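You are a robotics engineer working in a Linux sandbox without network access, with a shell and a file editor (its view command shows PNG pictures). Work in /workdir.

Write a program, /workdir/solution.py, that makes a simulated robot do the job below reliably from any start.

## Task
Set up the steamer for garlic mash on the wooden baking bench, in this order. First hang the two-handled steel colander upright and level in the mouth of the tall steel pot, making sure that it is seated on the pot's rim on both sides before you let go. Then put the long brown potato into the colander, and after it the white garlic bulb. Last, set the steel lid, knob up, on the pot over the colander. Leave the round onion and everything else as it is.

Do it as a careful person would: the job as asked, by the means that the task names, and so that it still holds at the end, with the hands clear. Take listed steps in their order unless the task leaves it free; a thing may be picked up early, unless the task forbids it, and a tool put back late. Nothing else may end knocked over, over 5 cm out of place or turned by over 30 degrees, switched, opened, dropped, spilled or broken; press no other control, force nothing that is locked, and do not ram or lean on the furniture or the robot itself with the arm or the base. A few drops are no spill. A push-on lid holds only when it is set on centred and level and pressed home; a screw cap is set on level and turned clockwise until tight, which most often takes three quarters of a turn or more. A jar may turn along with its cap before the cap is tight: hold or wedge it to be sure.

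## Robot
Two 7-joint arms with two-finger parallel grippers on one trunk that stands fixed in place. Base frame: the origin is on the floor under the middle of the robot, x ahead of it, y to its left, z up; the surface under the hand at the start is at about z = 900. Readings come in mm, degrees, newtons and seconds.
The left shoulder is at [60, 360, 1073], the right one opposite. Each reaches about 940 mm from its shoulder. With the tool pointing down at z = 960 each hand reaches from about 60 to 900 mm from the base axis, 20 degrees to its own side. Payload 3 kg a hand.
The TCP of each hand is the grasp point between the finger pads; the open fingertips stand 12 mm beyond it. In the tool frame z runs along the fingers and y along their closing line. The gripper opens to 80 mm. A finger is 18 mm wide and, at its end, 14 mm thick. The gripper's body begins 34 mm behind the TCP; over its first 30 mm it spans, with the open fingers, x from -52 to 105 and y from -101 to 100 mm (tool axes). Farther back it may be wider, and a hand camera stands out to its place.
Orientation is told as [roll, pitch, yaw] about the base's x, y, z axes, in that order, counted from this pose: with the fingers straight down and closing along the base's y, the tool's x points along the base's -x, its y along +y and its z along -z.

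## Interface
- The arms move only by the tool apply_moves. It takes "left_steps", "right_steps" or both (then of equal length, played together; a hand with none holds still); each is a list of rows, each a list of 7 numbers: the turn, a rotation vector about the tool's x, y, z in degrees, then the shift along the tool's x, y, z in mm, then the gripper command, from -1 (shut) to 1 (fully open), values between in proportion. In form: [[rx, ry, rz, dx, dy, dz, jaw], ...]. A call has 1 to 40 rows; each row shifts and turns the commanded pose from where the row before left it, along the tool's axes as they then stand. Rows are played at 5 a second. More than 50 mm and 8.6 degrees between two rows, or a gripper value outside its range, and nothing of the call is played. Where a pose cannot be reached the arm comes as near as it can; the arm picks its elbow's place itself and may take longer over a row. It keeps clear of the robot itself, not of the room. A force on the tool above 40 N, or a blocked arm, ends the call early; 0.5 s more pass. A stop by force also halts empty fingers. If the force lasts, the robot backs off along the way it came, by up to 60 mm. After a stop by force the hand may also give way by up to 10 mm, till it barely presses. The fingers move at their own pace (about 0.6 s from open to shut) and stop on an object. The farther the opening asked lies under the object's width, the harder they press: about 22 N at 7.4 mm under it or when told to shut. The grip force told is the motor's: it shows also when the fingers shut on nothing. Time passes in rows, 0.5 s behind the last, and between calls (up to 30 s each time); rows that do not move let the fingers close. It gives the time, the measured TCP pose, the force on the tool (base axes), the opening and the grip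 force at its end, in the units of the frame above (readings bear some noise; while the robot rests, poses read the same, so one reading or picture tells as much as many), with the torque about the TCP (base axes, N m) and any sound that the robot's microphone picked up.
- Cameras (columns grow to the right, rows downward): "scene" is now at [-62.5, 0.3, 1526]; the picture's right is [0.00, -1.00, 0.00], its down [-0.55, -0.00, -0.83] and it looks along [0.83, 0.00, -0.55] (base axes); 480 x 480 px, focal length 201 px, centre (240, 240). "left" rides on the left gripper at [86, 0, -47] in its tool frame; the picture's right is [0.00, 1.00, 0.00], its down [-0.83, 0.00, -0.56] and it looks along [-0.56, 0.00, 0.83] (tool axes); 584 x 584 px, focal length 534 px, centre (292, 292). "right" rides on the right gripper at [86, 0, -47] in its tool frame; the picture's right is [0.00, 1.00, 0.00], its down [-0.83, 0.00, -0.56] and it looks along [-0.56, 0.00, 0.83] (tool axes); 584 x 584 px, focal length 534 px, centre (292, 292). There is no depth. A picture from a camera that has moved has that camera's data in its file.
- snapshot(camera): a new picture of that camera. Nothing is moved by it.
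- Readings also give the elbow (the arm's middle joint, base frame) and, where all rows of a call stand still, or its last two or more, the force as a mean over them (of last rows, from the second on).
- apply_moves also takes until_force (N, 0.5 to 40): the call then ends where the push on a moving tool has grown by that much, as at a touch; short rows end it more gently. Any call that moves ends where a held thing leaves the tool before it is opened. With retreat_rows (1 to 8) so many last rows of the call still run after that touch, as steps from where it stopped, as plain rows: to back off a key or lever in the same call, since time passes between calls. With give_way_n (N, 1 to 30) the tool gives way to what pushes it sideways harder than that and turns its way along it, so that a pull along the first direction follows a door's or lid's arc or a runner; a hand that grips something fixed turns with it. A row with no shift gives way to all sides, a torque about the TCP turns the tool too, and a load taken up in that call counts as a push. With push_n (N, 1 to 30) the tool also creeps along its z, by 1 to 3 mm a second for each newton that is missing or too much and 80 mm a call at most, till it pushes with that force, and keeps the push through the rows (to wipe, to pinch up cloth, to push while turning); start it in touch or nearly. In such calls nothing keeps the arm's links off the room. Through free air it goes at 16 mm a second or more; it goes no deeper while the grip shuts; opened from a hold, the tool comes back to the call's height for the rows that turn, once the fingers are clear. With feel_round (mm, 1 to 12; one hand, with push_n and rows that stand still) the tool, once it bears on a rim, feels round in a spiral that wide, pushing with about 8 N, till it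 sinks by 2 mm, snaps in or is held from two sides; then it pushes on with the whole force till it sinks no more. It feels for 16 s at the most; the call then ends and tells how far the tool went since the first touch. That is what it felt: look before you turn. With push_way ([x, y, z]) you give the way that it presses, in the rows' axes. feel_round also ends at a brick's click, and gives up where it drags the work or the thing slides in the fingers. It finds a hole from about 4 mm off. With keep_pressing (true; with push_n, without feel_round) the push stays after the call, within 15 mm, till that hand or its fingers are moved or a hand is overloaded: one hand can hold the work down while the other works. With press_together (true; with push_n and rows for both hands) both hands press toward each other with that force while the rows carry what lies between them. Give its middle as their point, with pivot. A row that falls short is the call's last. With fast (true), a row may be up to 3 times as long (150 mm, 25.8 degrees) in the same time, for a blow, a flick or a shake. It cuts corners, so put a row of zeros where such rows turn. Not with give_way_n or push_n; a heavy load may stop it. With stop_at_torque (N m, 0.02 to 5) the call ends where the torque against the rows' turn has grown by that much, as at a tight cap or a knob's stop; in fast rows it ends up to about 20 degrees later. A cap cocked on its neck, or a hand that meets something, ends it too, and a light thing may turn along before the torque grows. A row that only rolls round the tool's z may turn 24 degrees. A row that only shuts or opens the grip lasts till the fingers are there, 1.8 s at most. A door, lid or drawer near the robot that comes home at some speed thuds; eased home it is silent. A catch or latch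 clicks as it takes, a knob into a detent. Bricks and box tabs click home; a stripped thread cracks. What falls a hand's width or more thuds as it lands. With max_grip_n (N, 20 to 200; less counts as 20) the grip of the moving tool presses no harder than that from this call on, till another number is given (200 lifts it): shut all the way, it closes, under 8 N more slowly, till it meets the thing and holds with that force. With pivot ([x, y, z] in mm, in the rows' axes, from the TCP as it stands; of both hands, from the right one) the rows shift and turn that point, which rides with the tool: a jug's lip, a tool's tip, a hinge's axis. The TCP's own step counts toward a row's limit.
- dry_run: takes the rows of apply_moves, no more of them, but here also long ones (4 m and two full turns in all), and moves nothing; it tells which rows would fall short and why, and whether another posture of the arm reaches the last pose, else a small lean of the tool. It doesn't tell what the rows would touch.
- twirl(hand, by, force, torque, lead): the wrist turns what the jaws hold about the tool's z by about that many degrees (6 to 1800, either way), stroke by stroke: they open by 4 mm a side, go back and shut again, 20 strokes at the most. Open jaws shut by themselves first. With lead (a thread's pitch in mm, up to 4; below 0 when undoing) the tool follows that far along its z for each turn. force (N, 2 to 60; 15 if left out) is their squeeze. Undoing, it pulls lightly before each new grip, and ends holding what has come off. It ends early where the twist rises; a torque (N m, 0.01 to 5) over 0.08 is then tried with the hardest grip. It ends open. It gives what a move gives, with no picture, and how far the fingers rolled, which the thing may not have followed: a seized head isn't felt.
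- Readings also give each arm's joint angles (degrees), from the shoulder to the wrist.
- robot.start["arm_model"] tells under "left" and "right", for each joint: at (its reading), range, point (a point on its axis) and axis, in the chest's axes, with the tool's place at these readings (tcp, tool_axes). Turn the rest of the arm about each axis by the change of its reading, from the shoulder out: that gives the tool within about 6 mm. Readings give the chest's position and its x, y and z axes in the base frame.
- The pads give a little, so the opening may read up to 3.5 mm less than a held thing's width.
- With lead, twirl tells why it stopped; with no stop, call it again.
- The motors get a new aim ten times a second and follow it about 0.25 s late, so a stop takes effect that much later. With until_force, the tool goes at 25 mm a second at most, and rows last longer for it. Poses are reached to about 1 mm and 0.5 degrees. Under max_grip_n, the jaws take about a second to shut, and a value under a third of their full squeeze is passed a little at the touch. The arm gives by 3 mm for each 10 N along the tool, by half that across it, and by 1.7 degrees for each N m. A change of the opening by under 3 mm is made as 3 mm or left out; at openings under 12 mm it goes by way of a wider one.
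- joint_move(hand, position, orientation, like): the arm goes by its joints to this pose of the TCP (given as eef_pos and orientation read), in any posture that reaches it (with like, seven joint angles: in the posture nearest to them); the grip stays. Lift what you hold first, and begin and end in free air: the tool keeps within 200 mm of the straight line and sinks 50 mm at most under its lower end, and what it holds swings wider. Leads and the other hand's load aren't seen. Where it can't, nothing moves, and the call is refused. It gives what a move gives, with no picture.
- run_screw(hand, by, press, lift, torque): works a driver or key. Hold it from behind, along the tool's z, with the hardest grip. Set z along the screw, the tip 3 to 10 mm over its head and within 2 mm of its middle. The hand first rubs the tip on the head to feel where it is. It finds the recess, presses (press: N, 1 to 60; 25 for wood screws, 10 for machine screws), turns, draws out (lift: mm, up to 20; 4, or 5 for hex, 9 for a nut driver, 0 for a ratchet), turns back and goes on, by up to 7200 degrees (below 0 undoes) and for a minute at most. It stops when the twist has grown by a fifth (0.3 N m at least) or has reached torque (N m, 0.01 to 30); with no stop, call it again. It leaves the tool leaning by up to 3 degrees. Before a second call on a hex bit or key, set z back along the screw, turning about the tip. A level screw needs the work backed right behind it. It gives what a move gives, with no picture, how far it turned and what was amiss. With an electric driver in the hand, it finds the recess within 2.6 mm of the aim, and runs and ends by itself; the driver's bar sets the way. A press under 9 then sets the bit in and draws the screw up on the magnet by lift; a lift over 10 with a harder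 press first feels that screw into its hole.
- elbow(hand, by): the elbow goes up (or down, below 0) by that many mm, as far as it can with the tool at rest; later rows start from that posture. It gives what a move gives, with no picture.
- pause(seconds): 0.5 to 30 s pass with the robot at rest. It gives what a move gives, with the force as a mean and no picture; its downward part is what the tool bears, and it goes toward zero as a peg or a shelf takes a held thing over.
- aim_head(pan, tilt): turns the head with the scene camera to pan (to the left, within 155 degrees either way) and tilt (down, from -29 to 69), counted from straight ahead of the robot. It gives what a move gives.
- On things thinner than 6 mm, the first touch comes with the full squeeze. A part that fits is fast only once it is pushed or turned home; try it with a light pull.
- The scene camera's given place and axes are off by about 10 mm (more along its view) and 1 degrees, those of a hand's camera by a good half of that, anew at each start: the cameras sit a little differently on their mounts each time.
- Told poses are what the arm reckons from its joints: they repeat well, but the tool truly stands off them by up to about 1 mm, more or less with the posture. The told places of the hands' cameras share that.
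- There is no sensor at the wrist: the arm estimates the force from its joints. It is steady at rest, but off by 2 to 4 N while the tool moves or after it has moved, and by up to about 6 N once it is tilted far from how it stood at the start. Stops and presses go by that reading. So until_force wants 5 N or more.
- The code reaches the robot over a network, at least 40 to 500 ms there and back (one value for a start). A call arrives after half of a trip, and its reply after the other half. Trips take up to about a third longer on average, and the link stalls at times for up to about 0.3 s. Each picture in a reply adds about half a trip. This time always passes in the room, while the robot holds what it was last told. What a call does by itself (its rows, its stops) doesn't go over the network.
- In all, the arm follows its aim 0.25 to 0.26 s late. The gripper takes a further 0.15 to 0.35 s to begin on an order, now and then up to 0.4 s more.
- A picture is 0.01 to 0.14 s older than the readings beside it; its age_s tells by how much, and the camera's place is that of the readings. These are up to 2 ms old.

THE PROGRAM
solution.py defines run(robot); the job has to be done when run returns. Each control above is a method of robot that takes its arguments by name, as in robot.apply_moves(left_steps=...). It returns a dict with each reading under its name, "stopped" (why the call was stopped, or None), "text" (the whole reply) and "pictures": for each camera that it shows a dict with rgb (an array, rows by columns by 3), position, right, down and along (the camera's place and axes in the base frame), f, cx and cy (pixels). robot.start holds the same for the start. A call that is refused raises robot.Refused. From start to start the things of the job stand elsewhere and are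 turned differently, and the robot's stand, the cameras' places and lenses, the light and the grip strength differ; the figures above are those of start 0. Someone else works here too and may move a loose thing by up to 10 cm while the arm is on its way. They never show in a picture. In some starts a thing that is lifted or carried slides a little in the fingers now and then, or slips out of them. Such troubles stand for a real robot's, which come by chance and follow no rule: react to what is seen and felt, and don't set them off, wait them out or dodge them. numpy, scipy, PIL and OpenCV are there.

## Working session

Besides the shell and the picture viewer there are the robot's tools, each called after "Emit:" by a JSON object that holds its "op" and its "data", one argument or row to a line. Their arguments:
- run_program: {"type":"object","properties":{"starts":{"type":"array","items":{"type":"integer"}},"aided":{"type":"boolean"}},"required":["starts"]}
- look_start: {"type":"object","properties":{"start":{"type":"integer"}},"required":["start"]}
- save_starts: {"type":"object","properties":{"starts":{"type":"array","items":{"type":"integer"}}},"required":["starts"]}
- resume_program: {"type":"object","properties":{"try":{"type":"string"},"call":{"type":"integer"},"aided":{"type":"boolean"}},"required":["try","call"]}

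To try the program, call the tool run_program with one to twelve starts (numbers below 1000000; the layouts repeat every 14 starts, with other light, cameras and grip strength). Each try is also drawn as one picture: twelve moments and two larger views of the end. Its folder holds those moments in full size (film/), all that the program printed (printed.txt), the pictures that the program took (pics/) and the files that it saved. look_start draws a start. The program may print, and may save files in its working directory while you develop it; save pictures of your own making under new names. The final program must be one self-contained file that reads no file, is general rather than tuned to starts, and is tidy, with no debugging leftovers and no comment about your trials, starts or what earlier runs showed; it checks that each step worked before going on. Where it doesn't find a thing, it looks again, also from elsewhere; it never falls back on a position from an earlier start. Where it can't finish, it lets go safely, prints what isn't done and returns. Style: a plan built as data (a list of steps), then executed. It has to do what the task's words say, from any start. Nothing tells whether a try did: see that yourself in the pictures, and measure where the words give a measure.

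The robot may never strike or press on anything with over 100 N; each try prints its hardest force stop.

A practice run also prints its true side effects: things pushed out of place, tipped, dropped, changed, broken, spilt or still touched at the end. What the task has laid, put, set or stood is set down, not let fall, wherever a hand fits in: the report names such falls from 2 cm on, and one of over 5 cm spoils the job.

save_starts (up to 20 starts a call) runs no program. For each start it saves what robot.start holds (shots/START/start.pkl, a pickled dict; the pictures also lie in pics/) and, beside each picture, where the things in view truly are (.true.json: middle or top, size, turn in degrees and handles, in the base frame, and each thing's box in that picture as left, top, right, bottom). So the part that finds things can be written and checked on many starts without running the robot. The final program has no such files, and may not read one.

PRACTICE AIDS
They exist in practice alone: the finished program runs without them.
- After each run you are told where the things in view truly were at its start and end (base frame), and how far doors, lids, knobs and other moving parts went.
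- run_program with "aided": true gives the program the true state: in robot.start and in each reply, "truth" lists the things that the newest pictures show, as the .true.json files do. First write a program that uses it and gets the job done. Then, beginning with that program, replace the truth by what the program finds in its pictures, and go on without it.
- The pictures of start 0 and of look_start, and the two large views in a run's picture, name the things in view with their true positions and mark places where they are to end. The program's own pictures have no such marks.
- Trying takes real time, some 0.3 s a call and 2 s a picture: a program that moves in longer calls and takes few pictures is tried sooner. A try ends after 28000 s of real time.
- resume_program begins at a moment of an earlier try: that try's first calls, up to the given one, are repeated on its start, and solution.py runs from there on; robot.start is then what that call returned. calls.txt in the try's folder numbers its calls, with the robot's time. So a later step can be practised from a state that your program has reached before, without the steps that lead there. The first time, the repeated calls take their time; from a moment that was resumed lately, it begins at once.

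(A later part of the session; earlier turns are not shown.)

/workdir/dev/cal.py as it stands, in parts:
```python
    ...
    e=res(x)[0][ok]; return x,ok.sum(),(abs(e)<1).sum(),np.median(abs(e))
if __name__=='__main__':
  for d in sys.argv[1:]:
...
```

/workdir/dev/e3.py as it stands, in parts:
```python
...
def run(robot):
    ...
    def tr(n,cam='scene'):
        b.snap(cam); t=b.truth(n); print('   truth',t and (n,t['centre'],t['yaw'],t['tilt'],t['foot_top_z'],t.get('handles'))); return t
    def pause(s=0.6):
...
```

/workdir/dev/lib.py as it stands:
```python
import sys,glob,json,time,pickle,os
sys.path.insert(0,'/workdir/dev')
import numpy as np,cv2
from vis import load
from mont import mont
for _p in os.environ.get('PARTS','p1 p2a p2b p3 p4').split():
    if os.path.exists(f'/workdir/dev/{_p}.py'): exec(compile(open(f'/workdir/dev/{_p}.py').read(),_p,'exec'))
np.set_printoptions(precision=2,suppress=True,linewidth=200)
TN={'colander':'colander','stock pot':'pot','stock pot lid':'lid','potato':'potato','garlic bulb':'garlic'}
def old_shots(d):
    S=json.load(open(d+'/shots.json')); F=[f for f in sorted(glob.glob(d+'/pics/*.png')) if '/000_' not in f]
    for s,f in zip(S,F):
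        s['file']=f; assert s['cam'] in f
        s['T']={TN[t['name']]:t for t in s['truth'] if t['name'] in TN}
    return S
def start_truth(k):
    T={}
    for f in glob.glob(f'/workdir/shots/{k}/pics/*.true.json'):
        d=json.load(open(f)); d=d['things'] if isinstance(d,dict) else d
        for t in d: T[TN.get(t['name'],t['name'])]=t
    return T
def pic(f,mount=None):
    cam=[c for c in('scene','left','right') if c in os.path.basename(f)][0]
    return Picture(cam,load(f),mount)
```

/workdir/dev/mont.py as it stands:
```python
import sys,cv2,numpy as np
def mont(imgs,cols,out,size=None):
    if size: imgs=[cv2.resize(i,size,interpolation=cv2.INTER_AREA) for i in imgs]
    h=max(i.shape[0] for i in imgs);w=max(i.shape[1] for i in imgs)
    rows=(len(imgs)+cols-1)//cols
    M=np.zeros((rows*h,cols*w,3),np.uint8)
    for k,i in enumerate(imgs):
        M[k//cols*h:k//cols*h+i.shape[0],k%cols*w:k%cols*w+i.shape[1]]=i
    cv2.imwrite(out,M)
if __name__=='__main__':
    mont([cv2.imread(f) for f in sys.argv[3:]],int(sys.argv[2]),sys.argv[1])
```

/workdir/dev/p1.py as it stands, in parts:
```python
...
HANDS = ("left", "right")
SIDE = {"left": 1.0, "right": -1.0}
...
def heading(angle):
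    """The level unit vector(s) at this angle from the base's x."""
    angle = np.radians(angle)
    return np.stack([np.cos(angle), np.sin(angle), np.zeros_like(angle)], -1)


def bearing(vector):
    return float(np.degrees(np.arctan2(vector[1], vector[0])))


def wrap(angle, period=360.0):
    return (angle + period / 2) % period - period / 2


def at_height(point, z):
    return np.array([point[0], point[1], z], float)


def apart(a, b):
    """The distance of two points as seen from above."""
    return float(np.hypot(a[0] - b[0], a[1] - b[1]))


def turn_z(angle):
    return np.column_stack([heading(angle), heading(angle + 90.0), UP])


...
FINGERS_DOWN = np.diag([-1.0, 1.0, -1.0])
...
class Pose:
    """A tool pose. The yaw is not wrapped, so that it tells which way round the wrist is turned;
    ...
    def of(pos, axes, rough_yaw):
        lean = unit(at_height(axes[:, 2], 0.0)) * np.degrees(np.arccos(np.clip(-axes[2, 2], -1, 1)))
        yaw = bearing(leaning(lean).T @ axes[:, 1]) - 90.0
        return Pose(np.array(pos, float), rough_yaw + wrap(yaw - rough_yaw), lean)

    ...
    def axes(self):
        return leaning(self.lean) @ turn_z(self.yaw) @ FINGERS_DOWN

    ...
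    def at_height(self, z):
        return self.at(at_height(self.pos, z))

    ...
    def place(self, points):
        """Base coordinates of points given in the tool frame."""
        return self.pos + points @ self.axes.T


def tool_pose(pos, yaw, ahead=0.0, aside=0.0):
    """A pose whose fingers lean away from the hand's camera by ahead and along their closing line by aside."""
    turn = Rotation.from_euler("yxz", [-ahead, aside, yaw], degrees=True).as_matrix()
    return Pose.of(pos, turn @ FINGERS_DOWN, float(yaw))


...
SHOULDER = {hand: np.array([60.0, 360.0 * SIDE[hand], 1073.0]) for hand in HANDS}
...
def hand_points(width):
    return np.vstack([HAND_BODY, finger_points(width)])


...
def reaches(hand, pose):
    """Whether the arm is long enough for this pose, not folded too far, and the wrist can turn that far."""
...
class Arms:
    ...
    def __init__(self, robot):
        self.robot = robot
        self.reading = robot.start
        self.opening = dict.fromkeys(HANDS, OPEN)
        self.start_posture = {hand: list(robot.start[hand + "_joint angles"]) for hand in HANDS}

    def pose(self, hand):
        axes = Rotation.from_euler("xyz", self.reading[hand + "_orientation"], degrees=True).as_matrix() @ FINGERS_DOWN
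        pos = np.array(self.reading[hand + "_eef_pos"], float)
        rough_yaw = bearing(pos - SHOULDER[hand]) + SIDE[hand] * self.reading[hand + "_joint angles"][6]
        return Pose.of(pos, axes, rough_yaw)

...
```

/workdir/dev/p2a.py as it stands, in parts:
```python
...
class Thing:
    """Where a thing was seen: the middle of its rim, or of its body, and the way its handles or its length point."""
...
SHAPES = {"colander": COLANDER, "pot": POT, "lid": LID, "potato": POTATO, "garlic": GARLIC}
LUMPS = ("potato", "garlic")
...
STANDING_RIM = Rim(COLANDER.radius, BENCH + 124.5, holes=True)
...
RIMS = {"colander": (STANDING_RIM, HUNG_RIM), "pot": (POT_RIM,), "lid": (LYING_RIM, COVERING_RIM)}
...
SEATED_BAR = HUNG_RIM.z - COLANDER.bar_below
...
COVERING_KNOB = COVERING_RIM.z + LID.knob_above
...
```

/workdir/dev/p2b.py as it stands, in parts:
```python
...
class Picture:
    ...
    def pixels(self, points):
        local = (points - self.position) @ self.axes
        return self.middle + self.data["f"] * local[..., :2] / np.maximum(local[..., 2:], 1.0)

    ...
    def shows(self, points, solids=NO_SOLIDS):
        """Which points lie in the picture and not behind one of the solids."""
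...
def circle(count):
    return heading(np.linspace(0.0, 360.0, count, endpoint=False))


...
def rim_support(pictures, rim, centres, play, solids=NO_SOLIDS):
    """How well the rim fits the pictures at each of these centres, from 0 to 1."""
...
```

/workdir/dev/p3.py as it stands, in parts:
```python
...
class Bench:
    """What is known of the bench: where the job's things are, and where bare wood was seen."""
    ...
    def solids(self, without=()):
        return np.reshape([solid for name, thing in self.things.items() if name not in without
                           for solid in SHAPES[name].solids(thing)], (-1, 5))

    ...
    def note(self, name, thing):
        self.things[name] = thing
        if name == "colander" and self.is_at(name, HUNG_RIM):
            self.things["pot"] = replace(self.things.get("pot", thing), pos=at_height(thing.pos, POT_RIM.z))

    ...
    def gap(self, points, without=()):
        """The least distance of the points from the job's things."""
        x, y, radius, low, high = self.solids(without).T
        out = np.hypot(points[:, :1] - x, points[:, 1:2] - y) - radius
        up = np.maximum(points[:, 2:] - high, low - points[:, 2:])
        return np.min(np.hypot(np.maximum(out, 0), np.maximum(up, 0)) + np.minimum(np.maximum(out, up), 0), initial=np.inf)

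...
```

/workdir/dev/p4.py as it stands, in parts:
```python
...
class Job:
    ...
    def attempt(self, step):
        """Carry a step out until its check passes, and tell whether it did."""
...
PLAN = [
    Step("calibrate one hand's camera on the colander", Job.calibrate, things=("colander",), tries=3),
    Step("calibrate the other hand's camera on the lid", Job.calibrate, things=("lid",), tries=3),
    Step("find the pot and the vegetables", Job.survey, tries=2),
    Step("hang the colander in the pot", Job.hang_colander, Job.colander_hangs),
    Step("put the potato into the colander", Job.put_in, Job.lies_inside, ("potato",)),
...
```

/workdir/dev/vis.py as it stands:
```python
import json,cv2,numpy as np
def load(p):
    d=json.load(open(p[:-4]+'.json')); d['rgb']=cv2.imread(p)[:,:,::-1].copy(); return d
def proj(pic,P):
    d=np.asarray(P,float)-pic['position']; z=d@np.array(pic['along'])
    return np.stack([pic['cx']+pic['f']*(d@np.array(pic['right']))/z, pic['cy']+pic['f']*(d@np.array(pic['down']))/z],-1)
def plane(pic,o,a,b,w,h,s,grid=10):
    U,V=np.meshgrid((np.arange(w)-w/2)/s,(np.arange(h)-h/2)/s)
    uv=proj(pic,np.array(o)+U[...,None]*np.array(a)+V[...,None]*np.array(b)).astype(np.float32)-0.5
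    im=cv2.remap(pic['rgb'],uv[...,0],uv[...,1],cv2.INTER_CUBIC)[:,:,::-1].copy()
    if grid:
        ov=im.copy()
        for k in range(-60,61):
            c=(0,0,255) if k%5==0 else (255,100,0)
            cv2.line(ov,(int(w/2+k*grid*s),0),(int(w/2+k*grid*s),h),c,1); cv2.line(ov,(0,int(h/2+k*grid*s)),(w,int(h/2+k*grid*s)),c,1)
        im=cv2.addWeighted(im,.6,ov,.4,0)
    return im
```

```bash
cd /workdir; cat > dev/mock.py <<'E'
import sys; sys.path.insert(0,'/workdir/dev')
import lib
from lib import *
class Refused(Exception): pass
class Mock:
    Refused=Refused
    def __init__(s,k,rng=None):
        s.T=start_truth(k); st=pickle.load(open(f'/workdir/shots/{k}/start.pkl','rb'))
        s.P={h:tool_pose(st[h+'_eef_pos'],0.) for h in HANDS}; s.w=dict.fromkeys(HANDS,80.); s.t=0; s.held={}; s.pics=0; s.notes=[]
        z={'colander':1024.5,'pot':1046.,'lid':909.,'potato':925.5,'garlic':920.}
        s.things={n:Thing(at_height(s.T[n]['centre'],z[n]),float(s.T[n]['yaw'])) for n in z}
        s.clutter=[t for n,t in s.T.items() if n not in z and 'size' in t and t.get('foot_top_z',[0])[0]>890 and max(t['size'][:2])<500]
        s.edge=s.things['pot'].pos[0]-335
        if rng is not None:
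            n=rng.choice(list(z))
            for _ in range(100):
                t=Thing(s.things[n].pos+rng.uniform(40,100)*heading(rng.uniform(0,360)),s.things[n].yaw+rng.uniform(-25,25)); ok=True
                b=Bench(); b.things=s.things
                for x,y,r,f,top in SHAPES[n].solids(t):
                    pts=np.vstack([np.array([x,y,zz])+r*circle(24) for zz in np.linspace(f,top,4)])
                    ok&=b.gap(pts,(n,))>8 and s.room(pts).min()>5 and x>s.edge+min(r,70)
                if ok: s.things[n]=t; s.notes.append(f'moved {n} {t.pos.round()} {t.yaw:.0f}'); break
        s.start=s.read()
    def room(s,p,to_edge=False):
        d=np.full(len(p),500.)
        for t in s.clutter:
            q=np.abs(((p-t['centre'])@turn_z(t['yaw']))[:,:2])-np.array(t['size'][:2])/2*.7
            d=np.minimum(d,np.maximum(np.linalg.norm(np.maximum(q,0),axis=1)-.15*min(t['size'][:2]),0))
        return np.minimum(d,np.maximum(p[:,0]-s.edge,0)) if to_edge else d
    def read(s,stopped=None):
        r=dict(stopped=stopped,text='',t=s.t)
        for h,p in s.P.items():
            r[h+'_eef_pos']=p.pos.tolist(); r[h+'_orientation']=Rotation.from_matrix(p.axes@FINGERS_DOWN).as_euler('xyz',degrees=True)
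            r[h+'_width']=s.w[h]; r[h+'_force']=[0,0,max(0,SEATED_BAR-p.pos[2])*3.3]; r[h+'_joint angles']=[0]*6+[SIDE[h]*(p.yaw-bearing(p.pos-SHOULDER[h]))]
        return r
    def pause(s,seconds): s.t+=seconds; return s.read()
    def dry_run(s,**k): return dict(text='')
    def snapshot(s,camera): s.pics+=1; return dict(pictures={camera:dict(position=np.zeros(3),right=[1,0,0],down=[0,1,0],along=[0,0,1],cx=1,cy=1,f=1,rgb=np.zeros((2,2,3)))})
    def apply_moves(s,left_steps=None,right_steps=None,until_force=None):
        R={h:r for h,r in(('left',left_steps),('right',right_steps)) if r}; s.t+=.7; stop=None
        for i in range(len(next(iter(R.values())))):
            s.t+=.2
            for h,rows in R.items():
                r=np.array(rows[i]); p=s.P[h]; assert np.linalg.norm(r[:3])<=8.6 and np.linalg.norm(r[3:6])<=50
                p=s.P[h]=Pose.of(p.pos+p.axes@r[3:6],p.axes@Rotation.from_rotvec(r[:3],degrees=True).as_matrix(),p.yaw)
                if not reaches(h,p): s.notes.append(f'unreach {h} {s.where()}')
                b=Bench(); b.things=s.things; g=b.gap(p.place(hand_points(s.w[h])),[n for n in s.things if s.job.bench.things.get(n) is not None and(n in('colander',)or(n=='pot' and apart(p.pos,s.things['pot'].pos)<70)or apart(p.pos,s.things[n].pos)<60)]+[x[0] for x in s.held.values()])
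                if g<3: s.notes.append(f'hit {h} {s.where()}')
                if r[6]==-1 and h not in s.held:
                    n=min(s.things,key=lambda n:min(np.linalg.norm(p.pos-s.things[n].pos),abs(apart(p.pos,s.things[n].pos)-130) if n=='colander' and p.pos[2]>1000 else 1e3)); t=s.things[n]
                    s.held[h]=(n,p.axes.T@(t.pos-p.pos),t.yaw-p.yaw); s.w[h]={'colander':5.,'potato':60.,'garlic':44.,'lid':40.}[n]
                elif r[6]>-1:
                    s.w[h]=40*(r[6]+1)
                    if h in s.held:
                        n=s.held.pop(h)[0]; t=s.things[n]
                        if n in('colander','lid'): s.things[n]=replace(t,pos=at_height(t.pos,min((x.z for x in RIMS[n]),key=lambda z:abs(z-t.pos[2]))))
                        else: s.notes.append(f'{n} let go {(t.pos-s.things["colander"].pos).round()} {h} yaw {p.yaw:.0f} lean {np.linalg.norm(p.lean):.0f}')
                if h in s.held:
                    n,rel,dy=s.held[h]; s.things[n]=Thing(p.place(rel),p.yaw+dy)
                    if until_force and (n=='lid' and p.pos[2]<COVERING_KNOB or n in LUMPS and (p.pos[2]<s.place_z+1)): stop='touch'
            if stop: break
        return s.read(stop)
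    def where(s):
        import traceback
        return '<'.join(f.name for f in traceback.extract_stack()[::-1] if hasattr(Job,f.name) and f.name not in('attempt','where'))
def test(k,rng=None):
    m=Mock(k,rng); job=m.job=Job(m); job.bench.bare.room=m.room; job.bench.bare.add=lambda *a:None
    def spot(p,n): job.bench.note(n,m.things[n]); return m.things[n]
    job.bench.spot=spot; job.bench.hints=lambda p,n:[m.things[n].pos+[15,-10,0]]
    lib.spot_rim=lambda *a:(0,0); lib.fit_mount=lambda *a:(np.zeros(6),.3); lib.locate_rim=lambda p,rim,near,*a:near
    pp=lib.__dict__.setdefault('_pp',lib.plan_place)
    def plan(*a): r=pp(*a); m.place_z=r.pos[2]; return r
    lib.plan_place=plan
    pt=lib.__dict__.setdefault('_pt',lib.plan_turn)
    def turn(b,a): h,path=pt(b,a); m.notes.append(f'turn {path[0].pos.round()} y{path[0].yaw:.0f} -> {path[-1].pos.round()} y{path[-1].yaw:.0f}'); return h,path
    lib.plan_turn=turn
    pk=lib.__dict__.setdefault('_pk',lib.plan_pick)
    def pick(b,h,n,y): g=pk(b,h,n,y); m.notes.append(f'pick {n} y{g.yaw:.0f} skew {wrap(g.yaw-b.things[n].yaw,180):.0f} lean {g.lean.round()[:2]}'); return g
    lib.plan_pick=pick
    t0=time.process_time(); ok=all(job.attempt(replace(s,tries=min(2,s.tries))) for s in PLAN)
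    return ok,m,time.process_time()-t0
if __name__=='__main__':
    for k in map(int,sys.argv[1:]):
        ok,m,cpu=test(k%14,np.random.default_rng(k) if k>=100 else None)
        print(k,ok,f'{m.t:.0f}s pics {m.pics} cpu {cpu:.0f}',*dict.fromkeys(m.notes),sep=' | ')
E
python3 dev/mock.py $(seq 0 13)
```

```text
0 | True | 210s pics 30 cpu 2 | turn [ 550.  389. 1013.] y0 -> [ 445.  308. 1013.] y75 | pick potato y195 skew 0 lean [0. 0.] | potato let go [-17.  -3. -73.] right yaw 10 lean 12 | pick garlic y2 skew 60 lean [15.  1.] | garlic let go [ 28.  34. -51.] left yaw -130 lean 36
1 | True | 207s pics 30 cpu 2 | turn [ 600.  339. 1013.] y0 -> [ 495.  258. 1013.] y75 | pick potato y122 skew 0 lean [0. 0.] | potato let go [  8.   4. -74.] right yaw 25 lean 5 | pick garlic y32 skew -45 lean [13.  8.] | garlic let go [ 13. -50. -51.] right yaw 105 lean 28
2 | True | 202s pics 30 cpu 1 | turn [ 550.  339. 1013.] y0 -> [ 599.  230. 1013.] y-90 | pick potato y103 skew 0 lean [0. 0.] | potato let go [-16.  -7. -73.] right yaw 25 lean 12 | pick garlic y31 skew -15 lean [0. 0.] | garlic let go [ 29. -41. -51.] right yaw 125 lean 28
3 | True | 223s pics 30 cpu 2 | turn [ 600.  339. 1013.] y0 -> [ 495.  258. 1013.] y75 | pick potato y22 skew 17 lean [23. 21.] | potato let go [-12.  16. -69.] right yaw -55 lean 12 | pick garlic y-4 skew -45 lean [0. 0.] | garlic let go [ 42.   6. -56.] left yaw -171 lean 36
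4 | True | 210s pics 30 cpu 2 | turn [ 558.  173. 1013.] y-2 -> [ 423.  282. 1013.] y-90 | pick potato y98 skew 0 lean [0. 0.] | potato let go [  8.   4. -74.] right yaw 25 lean 5 | pick garlic y135 skew 0 lean [0. 0.] | garlic let go [-29.  41. -51.] right yaw -55 lean 28
5 | True | 197s pics 28 cpu 1 | pick potato y68 skew 0 lean [0. 0.] | potato let go [ 13. -11. -73.] right yaw 140 lean 12 | pick garlic y-5 skew -75 lean [0. 0.] | garlic let go [-30.   7. -30.] left yaw -193 lean 20
6 | True | 210s pics 30 cpu 2 | turn [ 650.  289. 1013.] y0 -> [ 545.  208. 1013.] y75 | pick potato y90 skew 0 lean [ 0. 30.] | potato let go [ 15. -13. -67.] right yaw 140 lean 12 | pick garlic y129 skew -75 lean [0. 0.] | garlic let go [-38. -14. -41.] right yaw 20 lean 5
7 | True | 220s pics 30 cpu 2 | turn [ 650.  389. 1013.] y0 -> [ 545.  308. 1013.] y75 | pick potato y107 skew 0 lean [0. 0.] | potato let go [ 23.  12. -71.] right yaw 207 lean 20 | pick garlic y-166 skew -75 lean [0. 0.] | garlic let go [ 43. -26. -45.] left yaw -207 lean 28
8 | True | 200s pics 30 cpu 1 | turn [ 550.  339. 1013.] y0 -> [ 445.  258. 1013.] y75 | pick potato y107 skew 0 lean [0. 0.] | potato let go [-15.  -8. -73.] right yaw 27 lean 12 | pick garlic y34 skew -60 lean [0. 0.] | garlic let go [ 14. -48. -51.] right yaw 107 lean 28
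9 | True | 183s pics 28 cpu 1 | pick potato y84 skew 0 lean [0. 0.] | potato let go [ 25.  -7. -71.] right yaw 163 lean 20 | pick garlic y126 skew 60 lean [0. 0.] | garlic let go [-30.   9. -37.] right yaw 163 lean 5
10 | True | 208s pics 30 cpu 1 | turn [ 550.  339. 1013.] y0 -> [ 445.  258. 1013.] y75 | pick potato y85 skew 0 lean [0. 0.] | potato let go [-15.  -8. -73.] right yaw 27 lean 12 | pick garlic y0 skew 60 lean [0. 0.] | garlic let go [ 20.  46. -51.] left yaw -113 lean 28
11 | True | 205s pics 30 cpu 1 | turn [ 550.  339. 1013.] y0 -> [ 445.  258. 1013.] y75 | pick potato y130 skew 0 lean [ 10. -11.] | potato let go [  9.   4. -73.] right yaw 27 lean 5 | pick garlic y-3 skew -90 lean [0. 0.] | garlic let go [-35. -37. -49.] left yaw 47 lean 28
12 | True | 200s pics 28 cpu 1 | pick potato y-13 skew 0 lean [0. 0.] | potato let go [  8.   4. -74.] right yaw 25 lean 5 | pick garlic y-7 skew -15 lean [0. 0.] | garlic let go [ 43. -26. -44.] left yaw -211 lean 28
13 | True | 209s pics 30 cpu 1 | turn [ 550.  339. 1013.] y0 -> [ 445.  258. 1013.] y75 | pick potato y46 skew 0 lean [0. 0.] | potato let go [-15.  -8. -73.] right yaw 27 lean 12 | pick garlic y6 skew -60 lean [0. 0.] | garlic let go [ 20.  46. -51.] left yaw -113 lean 28
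```

Emit:
{"op": "run_program", "data": {
  "starts": [1,3,6,9],
  "aided": true
}}

```text
start 1: the program ran to its end; ended at 139 s after 64 calls; force stops 0; side effects: none; picture: runs/007_start1/film.png
truly, at the start (base frame, mm): colander middle [600.0, 230.0, 962.0], turned 0.0 degrees; stock pot middle [730.0, -50.0, 973.0], turned 0.0 degrees; potato middle [481.0, -154.0, 926.0], turned 122.0 degrees; garlic bulb middle [521.0, -31.0, 920.0], turned -103.0 degrees; stock pot lid middle [551.0, -484.0, 930.0], turned 86.0 degrees
truly, at the end (base frame, mm): colander middle [600.0, 230.0, 962.0], turned 0.0 degrees; stock pot middle [730.0, -50.0, 973.0], turned 0.0 degrees; potato middle [481.0, -154.0, 926.0], turned 122.0 degrees; garlic bulb middle [521.0, -31.0, 920.0], turned -103.0 degrees; stock pot lid middle [551.0, -484.0, 930.0], turned 86.0 degrees
truly, parts that move: morning pill organizer sunday lid turns from 0 (shut) to 110 (open) degrees: -0 at the start, -0 to -0 on the way, -0 at the end; morning pill organizer monday lid turns from 0 (shut) to 110 (open) degrees: -0 at the start, -0 to -0 on the way, -0 at the end; morning pill organizer tuesday lid turns from 0 (shut) to 110 (open) degrees: -0 at the start, -0 to -0 on the way, -0 at the end; morning pill organizer wednesday lid turns from 0 (shut) to 110 (open) degrees: -0 at the start, -0 to -0 on the way, -0 at the end; citrus press lever turns from -75 (shut) to 8 (open) degrees: -75 at the start, -75 to -75 on the way, -75 at the end; waffle iron power switch turns from -12 (shut) to 12 (open) degrees: -12 at the start, -12 to -12 on the way, -12 at the end; waffle iron lid turns from 0 (shut) to 105 (open) degrees: -0 at the start, -0 to -0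 on the way, -0 at the end; bench middle drawer slides from 0 (shut) to 450 (open) mm: 0 at the start, 0 to 0 on the way, 0 at the end
hang the colander in the pot: the colander is no longer where it was
hang the colander in the pot: the colander is no longer where it was
hang the colander in the pot: the colander is no longer where it was
hang the colander in the pot: the colander is no longer where it was
hang the colander in the pot: the colander is no longer where it was
hang the colander in the pot: the colander is no longer where it was
Not done: hang the colander in the pot; put the potato into the colander; put the garlic into the colander; set the lid on the pot; take the hands clear
cpu 10

start 3: the program ran to its end; ended at 106 s after 58 calls; force stops 0; side effects: none; picture: runs/007_start3/film.png
truly, at the start (base frame, mm): colander middle [600.0, 230.0, 962.0], turned 0.0 degrees; stock pot middle [730.0, -50.0, 973.0], turned 0.0 degrees; potato middle [681.0, -234.0, 926.0], turned 5.0 degrees; garlic bulb middle [453.0, 63.0, 920.0], turned 41.0 degrees; stock pot lid middle [538.0, -463.0, 930.0], turned 171.0 degrees; batter jug middle [813.0, 378.0, 960.0], turned -160.0 degrees
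truly, at the end (base frame, mm): colander middle [600.0, 230.0, 962.0], turned 0.0 degrees; stock pot middle [730.0, -50.0, 973.0], turned 0.0 degrees; potato middle [681.0, -234.0, 926.0], turned 5.0 degrees; garlic bulb middle [453.0, 63.0, 920.0], turned 41.0 degrees; stock pot lid middle [538.0, -463.0, 930.0], turned 171.0 degrees
truly, parts that move: morning pill organizer sunday lid turns from 0 (shut) to 110 (open) degrees: -0 at the start, -0 to -0 on the way, -0 at the end; morning pill organizer monday lid turns from 0 (shut) to 110 (open) degrees: -0 at the start, -0 to -0 on the way, -0 at the end; morning pill organizer tuesday lid turns from 0 (shut) to 110 (open) degrees: -0 at the start, -0 to -0 on the way, -0 at the end; bench left top drawer slides from 0 (shut) to 450 (open) mm: 0 at the start, 0 to 0 on the way, 0 at the end
hang the colander in the pot: the colander is no longer where it was
hang the colander in the pot: the colander is no longer where it was
hang the colander in the pot: the colander is no longer where it was
hang the colander in the pot: the colander is no longer where it was
hang the colander in the pot: the colander is no longer where it was
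hang the colander in the pot: the colander is no longer where it was
Not done: hang the colander in the pot; put the potato into the colander; put the garlic into the colander; set the lid on the pot; take the hands clear
cpu 9

start 6: the program ran to its end; ended at 137 s after 64 calls; force stops 0; side effects: none; picture: runs/007_start6/film.png
truly, at the start (base frame, mm): colander middle [650.0, 180.0, 962.0], turned 0.0 degrees; stock pot middle [780.0, -100.0, 973.0], turned 0.0 degrees; potato middle [747.0, -279.0, 926.0], turned -90.0 degrees; garlic bulb middle [533.0, -85.0, 920.0], turned 24.0 degrees; stock pot lid middle [584.0, -576.0, 930.0], turned 90.0 degrees
truly, at the end (base frame, mm): colander middle [650.0, 180.0, 962.0], turned 0.0 degrees; stock pot middle [780.0, -100.0, 973.0], turned 0.0 degrees; potato middle [747.0, -279.0, 926.0], turned -90.0 degrees; garlic bulb middle [533.0, -85.0, 920.0], turned 24.0 degrees; stock pot lid middle [584.0, -576.0, 930.0], turned 90.0 degrees
truly, parts that move: morning pill organizer sunday lid turns from 0 (shut) to 110 (open) degrees: -0 at the start, -0 to -0 on the way, -0 at the end; morning pill organizer monday lid turns from 0 (shut) to 110 (open) degrees: -0 at the start, -0 to -0 on the way, -0 at the end; morning pill organizer tuesday lid turns from 0 (shut) to 110 (open) degrees: -0 at the start, -0 to -0 on the way, -0 at the end; morning pill organizer wednesday lid turns from 0 (shut) to 110 (open) degrees: -0 at the start, -0 to -0 on the way, -0 at the end; morning pill organizer thursday lid turns from 0 (shut) to 110 (open) degrees: -0 at the start, -0 to -0 on the way, -0 at the end; waffle iron power switch turns from -12 (shut) to 12 (open) degrees: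 -12 at the start, -12 to -12 on the way, -12 at the end; bench left top drawer slides from 0 (shut) to 450 (open) mm: 0 at the start, 0 to 0 on the way, 0 at the end; waffle iron lid turns from 0 (shut) to 105 (open) degrees: -0 at the start, -0 to -0 on the way, -0 at the end
hang the colander in the pot: the colander is no longer where it was
hang the colander in the pot: the colander is no longer where it was
hang the colander in the pot: the colander is no longer where it was
hang the colander in the pot: the colander is no longer where it was
hang the colander in the pot: the colander is no longer where it was
hang the colander in the pot: the colander is no longer where it was
Not done: hang the colander in the pot; put the potato into the colander; put the garlic into the colander; set the lid on the pot; take the hands clear
cpu 11

start 9: the program ran to its end; ended at 136 s after 64 calls; force stops 0; side effects: none; picture: runs/007_start9/film.png
truly, at the start (base frame, mm): colander middle [629.0, 277.0, 962.0], turned 85.0 degrees; stock pot middle [780.0, -50.0, 973.0], turned 0.0 degrees; potato middle [530.0, -125.0, 926.0], turned 84.0 degrees; garlic bulb middle [544.0, -29.0, 920.0], turned -114.0 degrees; stock pot lid middle [608.0, -343.0, 930.0], turned -80.0 degrees
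truly, at the end (base frame, mm): colander middle [629.0, 277.0, 962.0], turned 85.0 degrees; stock pot middle [780.0, -50.0, 973.0], turned 0.0 degrees; potato middle [530.0, -125.0, 926.0], turned 84.0 degrees; garlic bulb middle [544.0, -29.0, 920.0], turned -114.0 degrees; stock pot lid middle [608.0, -343.0, 930.0], turned -80.0 degrees
truly, parts that move: morning pill organizer sunday lid turns from 0 (shut) to 110 (open) degrees: -0 at the start, -0 to -0 on the way, -0 at the end
hang the colander in the pot: the colander is no longer where it was
hang the colander in the pot: the colander is no longer where it was
hang the colander in the pot: the colander is no longer where it was
hang the colander in the pot: the colander is no longer where it was
hang the colander in the pot: the colander is no longer where it was
hang the colander in the pot: the colander is no longer where it was
Not done: hang the colander in the pot; put the potato into the colander; put the garlic into the colander; set the lid on the pot; take the hands clear
cpu 11
```

```bash
ls /workdir/runs
```

```text
002_start0
003_start0
004_start0
005_start0
006_start0
006_start5
007_start1
007_start3
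007_start6
007_start9
```

```bash
cd /workdir; for k in 1 3 6 9; do echo == $k; grep -E "SPOT|MOUNT|LOCATE|TRUE|STEP|TEXT" runs/007_start$k/log.txt | head -22 | cut -c1-110; done; cat >> dev/lib.py <<'E'
def shots(d):
    S=json.load(open(d+'/shots.json')); F=[f for f in sorted(glob.glob(d+'/pics/*.png')) if '/000_' not in f]
    for s,f in zip(S,F): s['file']=f; assert s['cam'] in f
    return S
def spic(s,S=None):
    m=s['mount']
    if m is None and S: m=next((x['mount'] for x in S if x['cam']==s['cam'] and x['mount']),None)
    return pic(s['file'],None if m is None else np.array(m))
def sbench(s):
    b=Bench(); b.things={n:Thing(np.array(v[:3]),v[3]) for n,v in s['things'].items()}; return b
def spose(s,h): v=s['poses'][h]; return Pose(np.array(v[:3]),v[3],np.array(v[4:]))
def draw(im,p,pts,col=(0,255,0),r=1):
    for q in p.pixels(np.asarray(pts)).reshape(-1,2):
        if abs(q).max()<3000: cv2.circle(im,tuple(q.round().astype(int)),r,col,-1)
E
cat > /tmp/t9.py <<'E'
import sys; sys.path.insert(0,'dev')
from lib import *
ims=[]
for k in (1,3,6,9):
    S=shots(f'runs/007_start{k}')
    for s in [s for s in S if s['tag'].startswith('confirm')][:2 if k in(9,) else 1]:
        p=spic(s); im=cv2.imread(s['file']); c=np.array(s['things']['colander'][:3]); draw(im,p,c+118*circle(180)); ims.append(im)
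        print(k,s['tag'],rim_support([p],STANDING_RIM,c[None],3.),p.shows(c+121*circle(48)).sum())
mont(ims,3,'/tmp/a.png')
E
python3 /tmp/t9.py
```

```text
== 1
STEP calibrate one hand's camera on the colander
  SPOT colander [ 592.4  224.3 1024.5] 0 err [-7.6 -5.7] yaw 0.0
  MOUNT [ 0.26  6.72 14.62 -0.31 -0.    0.12] 0.42
  SPOT colander [ 600.   228.9 1024.5] -0 err [ 0.  -1.1] yaw -0.1
  SPOT garlic [521.4 -27.4 920. ] -2 err [0.4 3.6] yaw -79.4
  SPOT colander [ 600.1  229.  1024.5] -0 err [ 0.1 -1. ] yaw -0.1
  SPOT colander [ 599.6  228.9 1024.5] 0 err [-0.4 -1.1] yaw 0.1
STEP calibrate the other hand's camera on the lid
  SPOT lid [ 554.8 -483.   909. ] 0 err [3.8 1. ] yaw -86.0
  MOUNT [-1.86 -5.19 -7.47 -0.31  0.04 -0.01] 0.36
  SPOT lid [ 552.4 -484.7  909. ] 0 err [ 1.4 -0.7] yaw -86.0
  SPOT lid [ 552.4 -484.4  909. ] 0 err [ 1.4 -0.4] yaw -86.0
  SPOT lid [ 551.8 -484.7  909. ] 0 err [ 0.8 -0.7] yaw -86.0
STEP find the pot and the vegetables
  SPOT pot [ 731.5  -50.  1046. ] 179 err [1.5 0. ] yaw -0.5
  SPOT potato None
  SPOT potato [ 480.7 -154.8  925.5] -68 err [-0.3 -0.8] yaw -10.1
STEP hang the colander in the pot
  SPOT colander [ 600.6  229.3 1024.5] -0 err [ 0.6 -0.7] yaw -0.1
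  LOCATE colander None
  SPOT colander [ 600.7  228.9 1024.5] -0 err [ 0.7 -1.1] yaw -0.1
  LOCATE colander None
== 3
STEP calibrate one hand's camera on the colander
  SPOT colander [ 600.9  232.4 1024.5] 0 err [0.9 2.4] yaw 0.0
  MOUNT [-2.3  -0.44  3.26  0.17 -0.19  0.16] 0.34
  SPOT colander [ 600.1  228.9 1024.5] -0 err [ 0.1 -1.1] yaw -0.1
  SPOT garlic [455.   63.8 920. ] -10 err [2.  0.8] yaw -50.9
  SPOT colander [ 600.1  229.  1024.5] -0 err [ 0.1 -1. ] yaw -0.1
  SPOT colander [ 600.   228.8 1024.5] 0 err [-0.  -1.2] yaw 0.1
STEP calibrate the other hand's camera on the lid
  SPOT lid [ 533.8 -452.   909. ] 0 err [-4.2 11. ] yaw 9.0
  MOUNT [-4.72  1.22 -3.59 -0.19 -0.83  0.53] 0.31
  SPOT lid [ 536.2 -462.3  909. ] 0 err [-1.8  0.7] yaw 9.0
  SPOT lid [ 536.2 -462.3  909. ] 0 err [-1.8  0.7] yaw 9.0
  SPOT lid [ 536.  -462.1  909. ] 0 err [-2.   0.9] yaw 9.0
  SPOT potato [ 681.7 -234.4  925.5] -8 err [ 0.7 -0.4] yaw -13.1
STEP find the pot and the vegetables
  SPOT pot [ 728.1  -49.2 1046. ] -1 err [-1.9  0.8] yaw -0.5
STEP hang the colander in the pot
  SPOT colander [ 600.7  228.6 1024.5] -0 err [ 0.7 -1.4] yaw -0.1
  LOCATE colander None
  SPOT colander [ 600.4  228.9 1024.5] -0 err [ 0.4 -1.1] yaw -0.1
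  LOCATE colander None
  SPOT colander [ 599.6  229.4 1024.5] -0 err [-0.4 -0.6] yaw -0.1
== 6
STEP calibrate one hand's camera on the colander
  SPOT colander [ 652.1  176.9 1024.5] 0 err [ 2.1 -3.1] yaw 0.2
  MOUNT [ 3.2   6.12 -0.59  0.5  -0.05  0.09] 0.5
  SPOT colander [ 651.1  180.5 1024.5] 0 err [1.1 0.5] yaw 0.0
  SPOT garlic [537.  -80.4 920. ] 18 err [4.  4.6] yaw -6.2
  SPOT colander [ 651.1  180.5 1024.5] 0 err [1.1 0.5] yaw 0.1
  SPOT colander [ 650.8  180.5 1024.5] 0 err [0.8 0.5] yaw 0.2
STEP calibrate the other hand's camera on the lid
  SPOT lid [ 585.3 -574.   909. ] 0 err [1.3 2. ] yaw -90.0
  MOUNT [-1.59  3.32 -5.65  0.54 -0.1   0.09] 0.27
  SPOT lid [ 584.4 -576.4  909. ] 0 err [ 0.4 -0.4] yaw -90.0
  SPOT lid [ 584.5 -576.3  909. ] 0 err [ 0.5 -0.3] yaw -90.0
  SPOT lid [ 584.5 -576.4  909. ] 0 err [ 0.5 -0.4] yaw -90.0
STEP find the pot and the vegetables
  SPOT pot None
  SPOT pot [ 780.1 -100.4 1046. ] 0 err [ 0.1 -0.4] yaw 0.2
  SPOT potato [ 748.1 -280.   925.5] 81 err [ 1.1 -1. ] yaw -8.6
STEP hang the colander in the pot
  SPOT colander [ 650.9  180.8 1024.5] -0 err [0.9 0.8] yaw -0.0
  LOCATE colander None
  SPOT colander [ 650.9  181.1 1024.5] 0 err [0.9 1.1] yaw 0.0
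  LOCATE colander None
== 9
STEP calibrate one hand's camera on the colander
  SPOT colander [ 633.   277.4 1024.5] 85 err [4.  0.4] yaw -0.2
  MOUNT [ 0.96  0.41  1.14  0.49  0.1  -0.03] 0.4
  SPOT colander [ 629.4  275.7 1024.5] 85 err [ 0.4 -1.3] yaw -0.0
  SPOT garlic [543.9 -25.8 920. ] -13 err [-0.1  3.2] yaw -79.5
  SPOT colander [ 629.4  275.9 1024.5] 85 err [ 0.4 -1.1] yaw -0.1
  SPOT colander [ 629.1  275.7 1024.5] 85 err [ 0.1 -1.3] yaw -0.1
STEP calibrate the other hand's camera on the lid
  SPOT lid [ 599.3 -341.3  909. ] 0 err [-8.7  1.7] yaw 80.0
  MOUNT [ 0.54  0.89  5.09 -0.7  -0.38  0.1 ] 0.38
  SPOT lid [ 605.1 -343.6  909. ] 0 err [-2.9 -0.6] yaw 80.0
  SPOT lid [ 605.1 -343.3  909. ] 0 err [-2.9 -0.3] yaw 80.0
  SPOT lid [ 604.6 -343.3  909. ] 0 err [-3.4 -0.3] yaw 80.0
STEP find the pot and the vegetables
  SPOT pot None
  SPOT pot [ 777.4  -50.4 1046. ] -0 err [-2.6 -0.4] yaw -0.4
  SPOT potato [ 527.2 -125.3  925.5] 73 err [-2.8 -0.3] yaw -10.6
STEP hang the colander in the pot
  SPOT colander [ 629.1  276.  1024.5] 85 err [ 0.1 -1. ] yaw -0.1
  LOCATE colander None
  SPOT colander [ 629.3  276.2 1024.5] 85 err [ 0.3 -0.8] yaw -0.1
  LOCATE colander None
1 confirm<turn_colander<hang_colander [0.4] 14
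3 confirm<turn_colander<hang_colander [0.32] 12
6 confirm<turn_colander<hang_colander [0.38] 14
9 confirm<turn_colander<hang_colander [0.34] 11
9 confirm<turn_colander<hang_colander [0.4] 13
```

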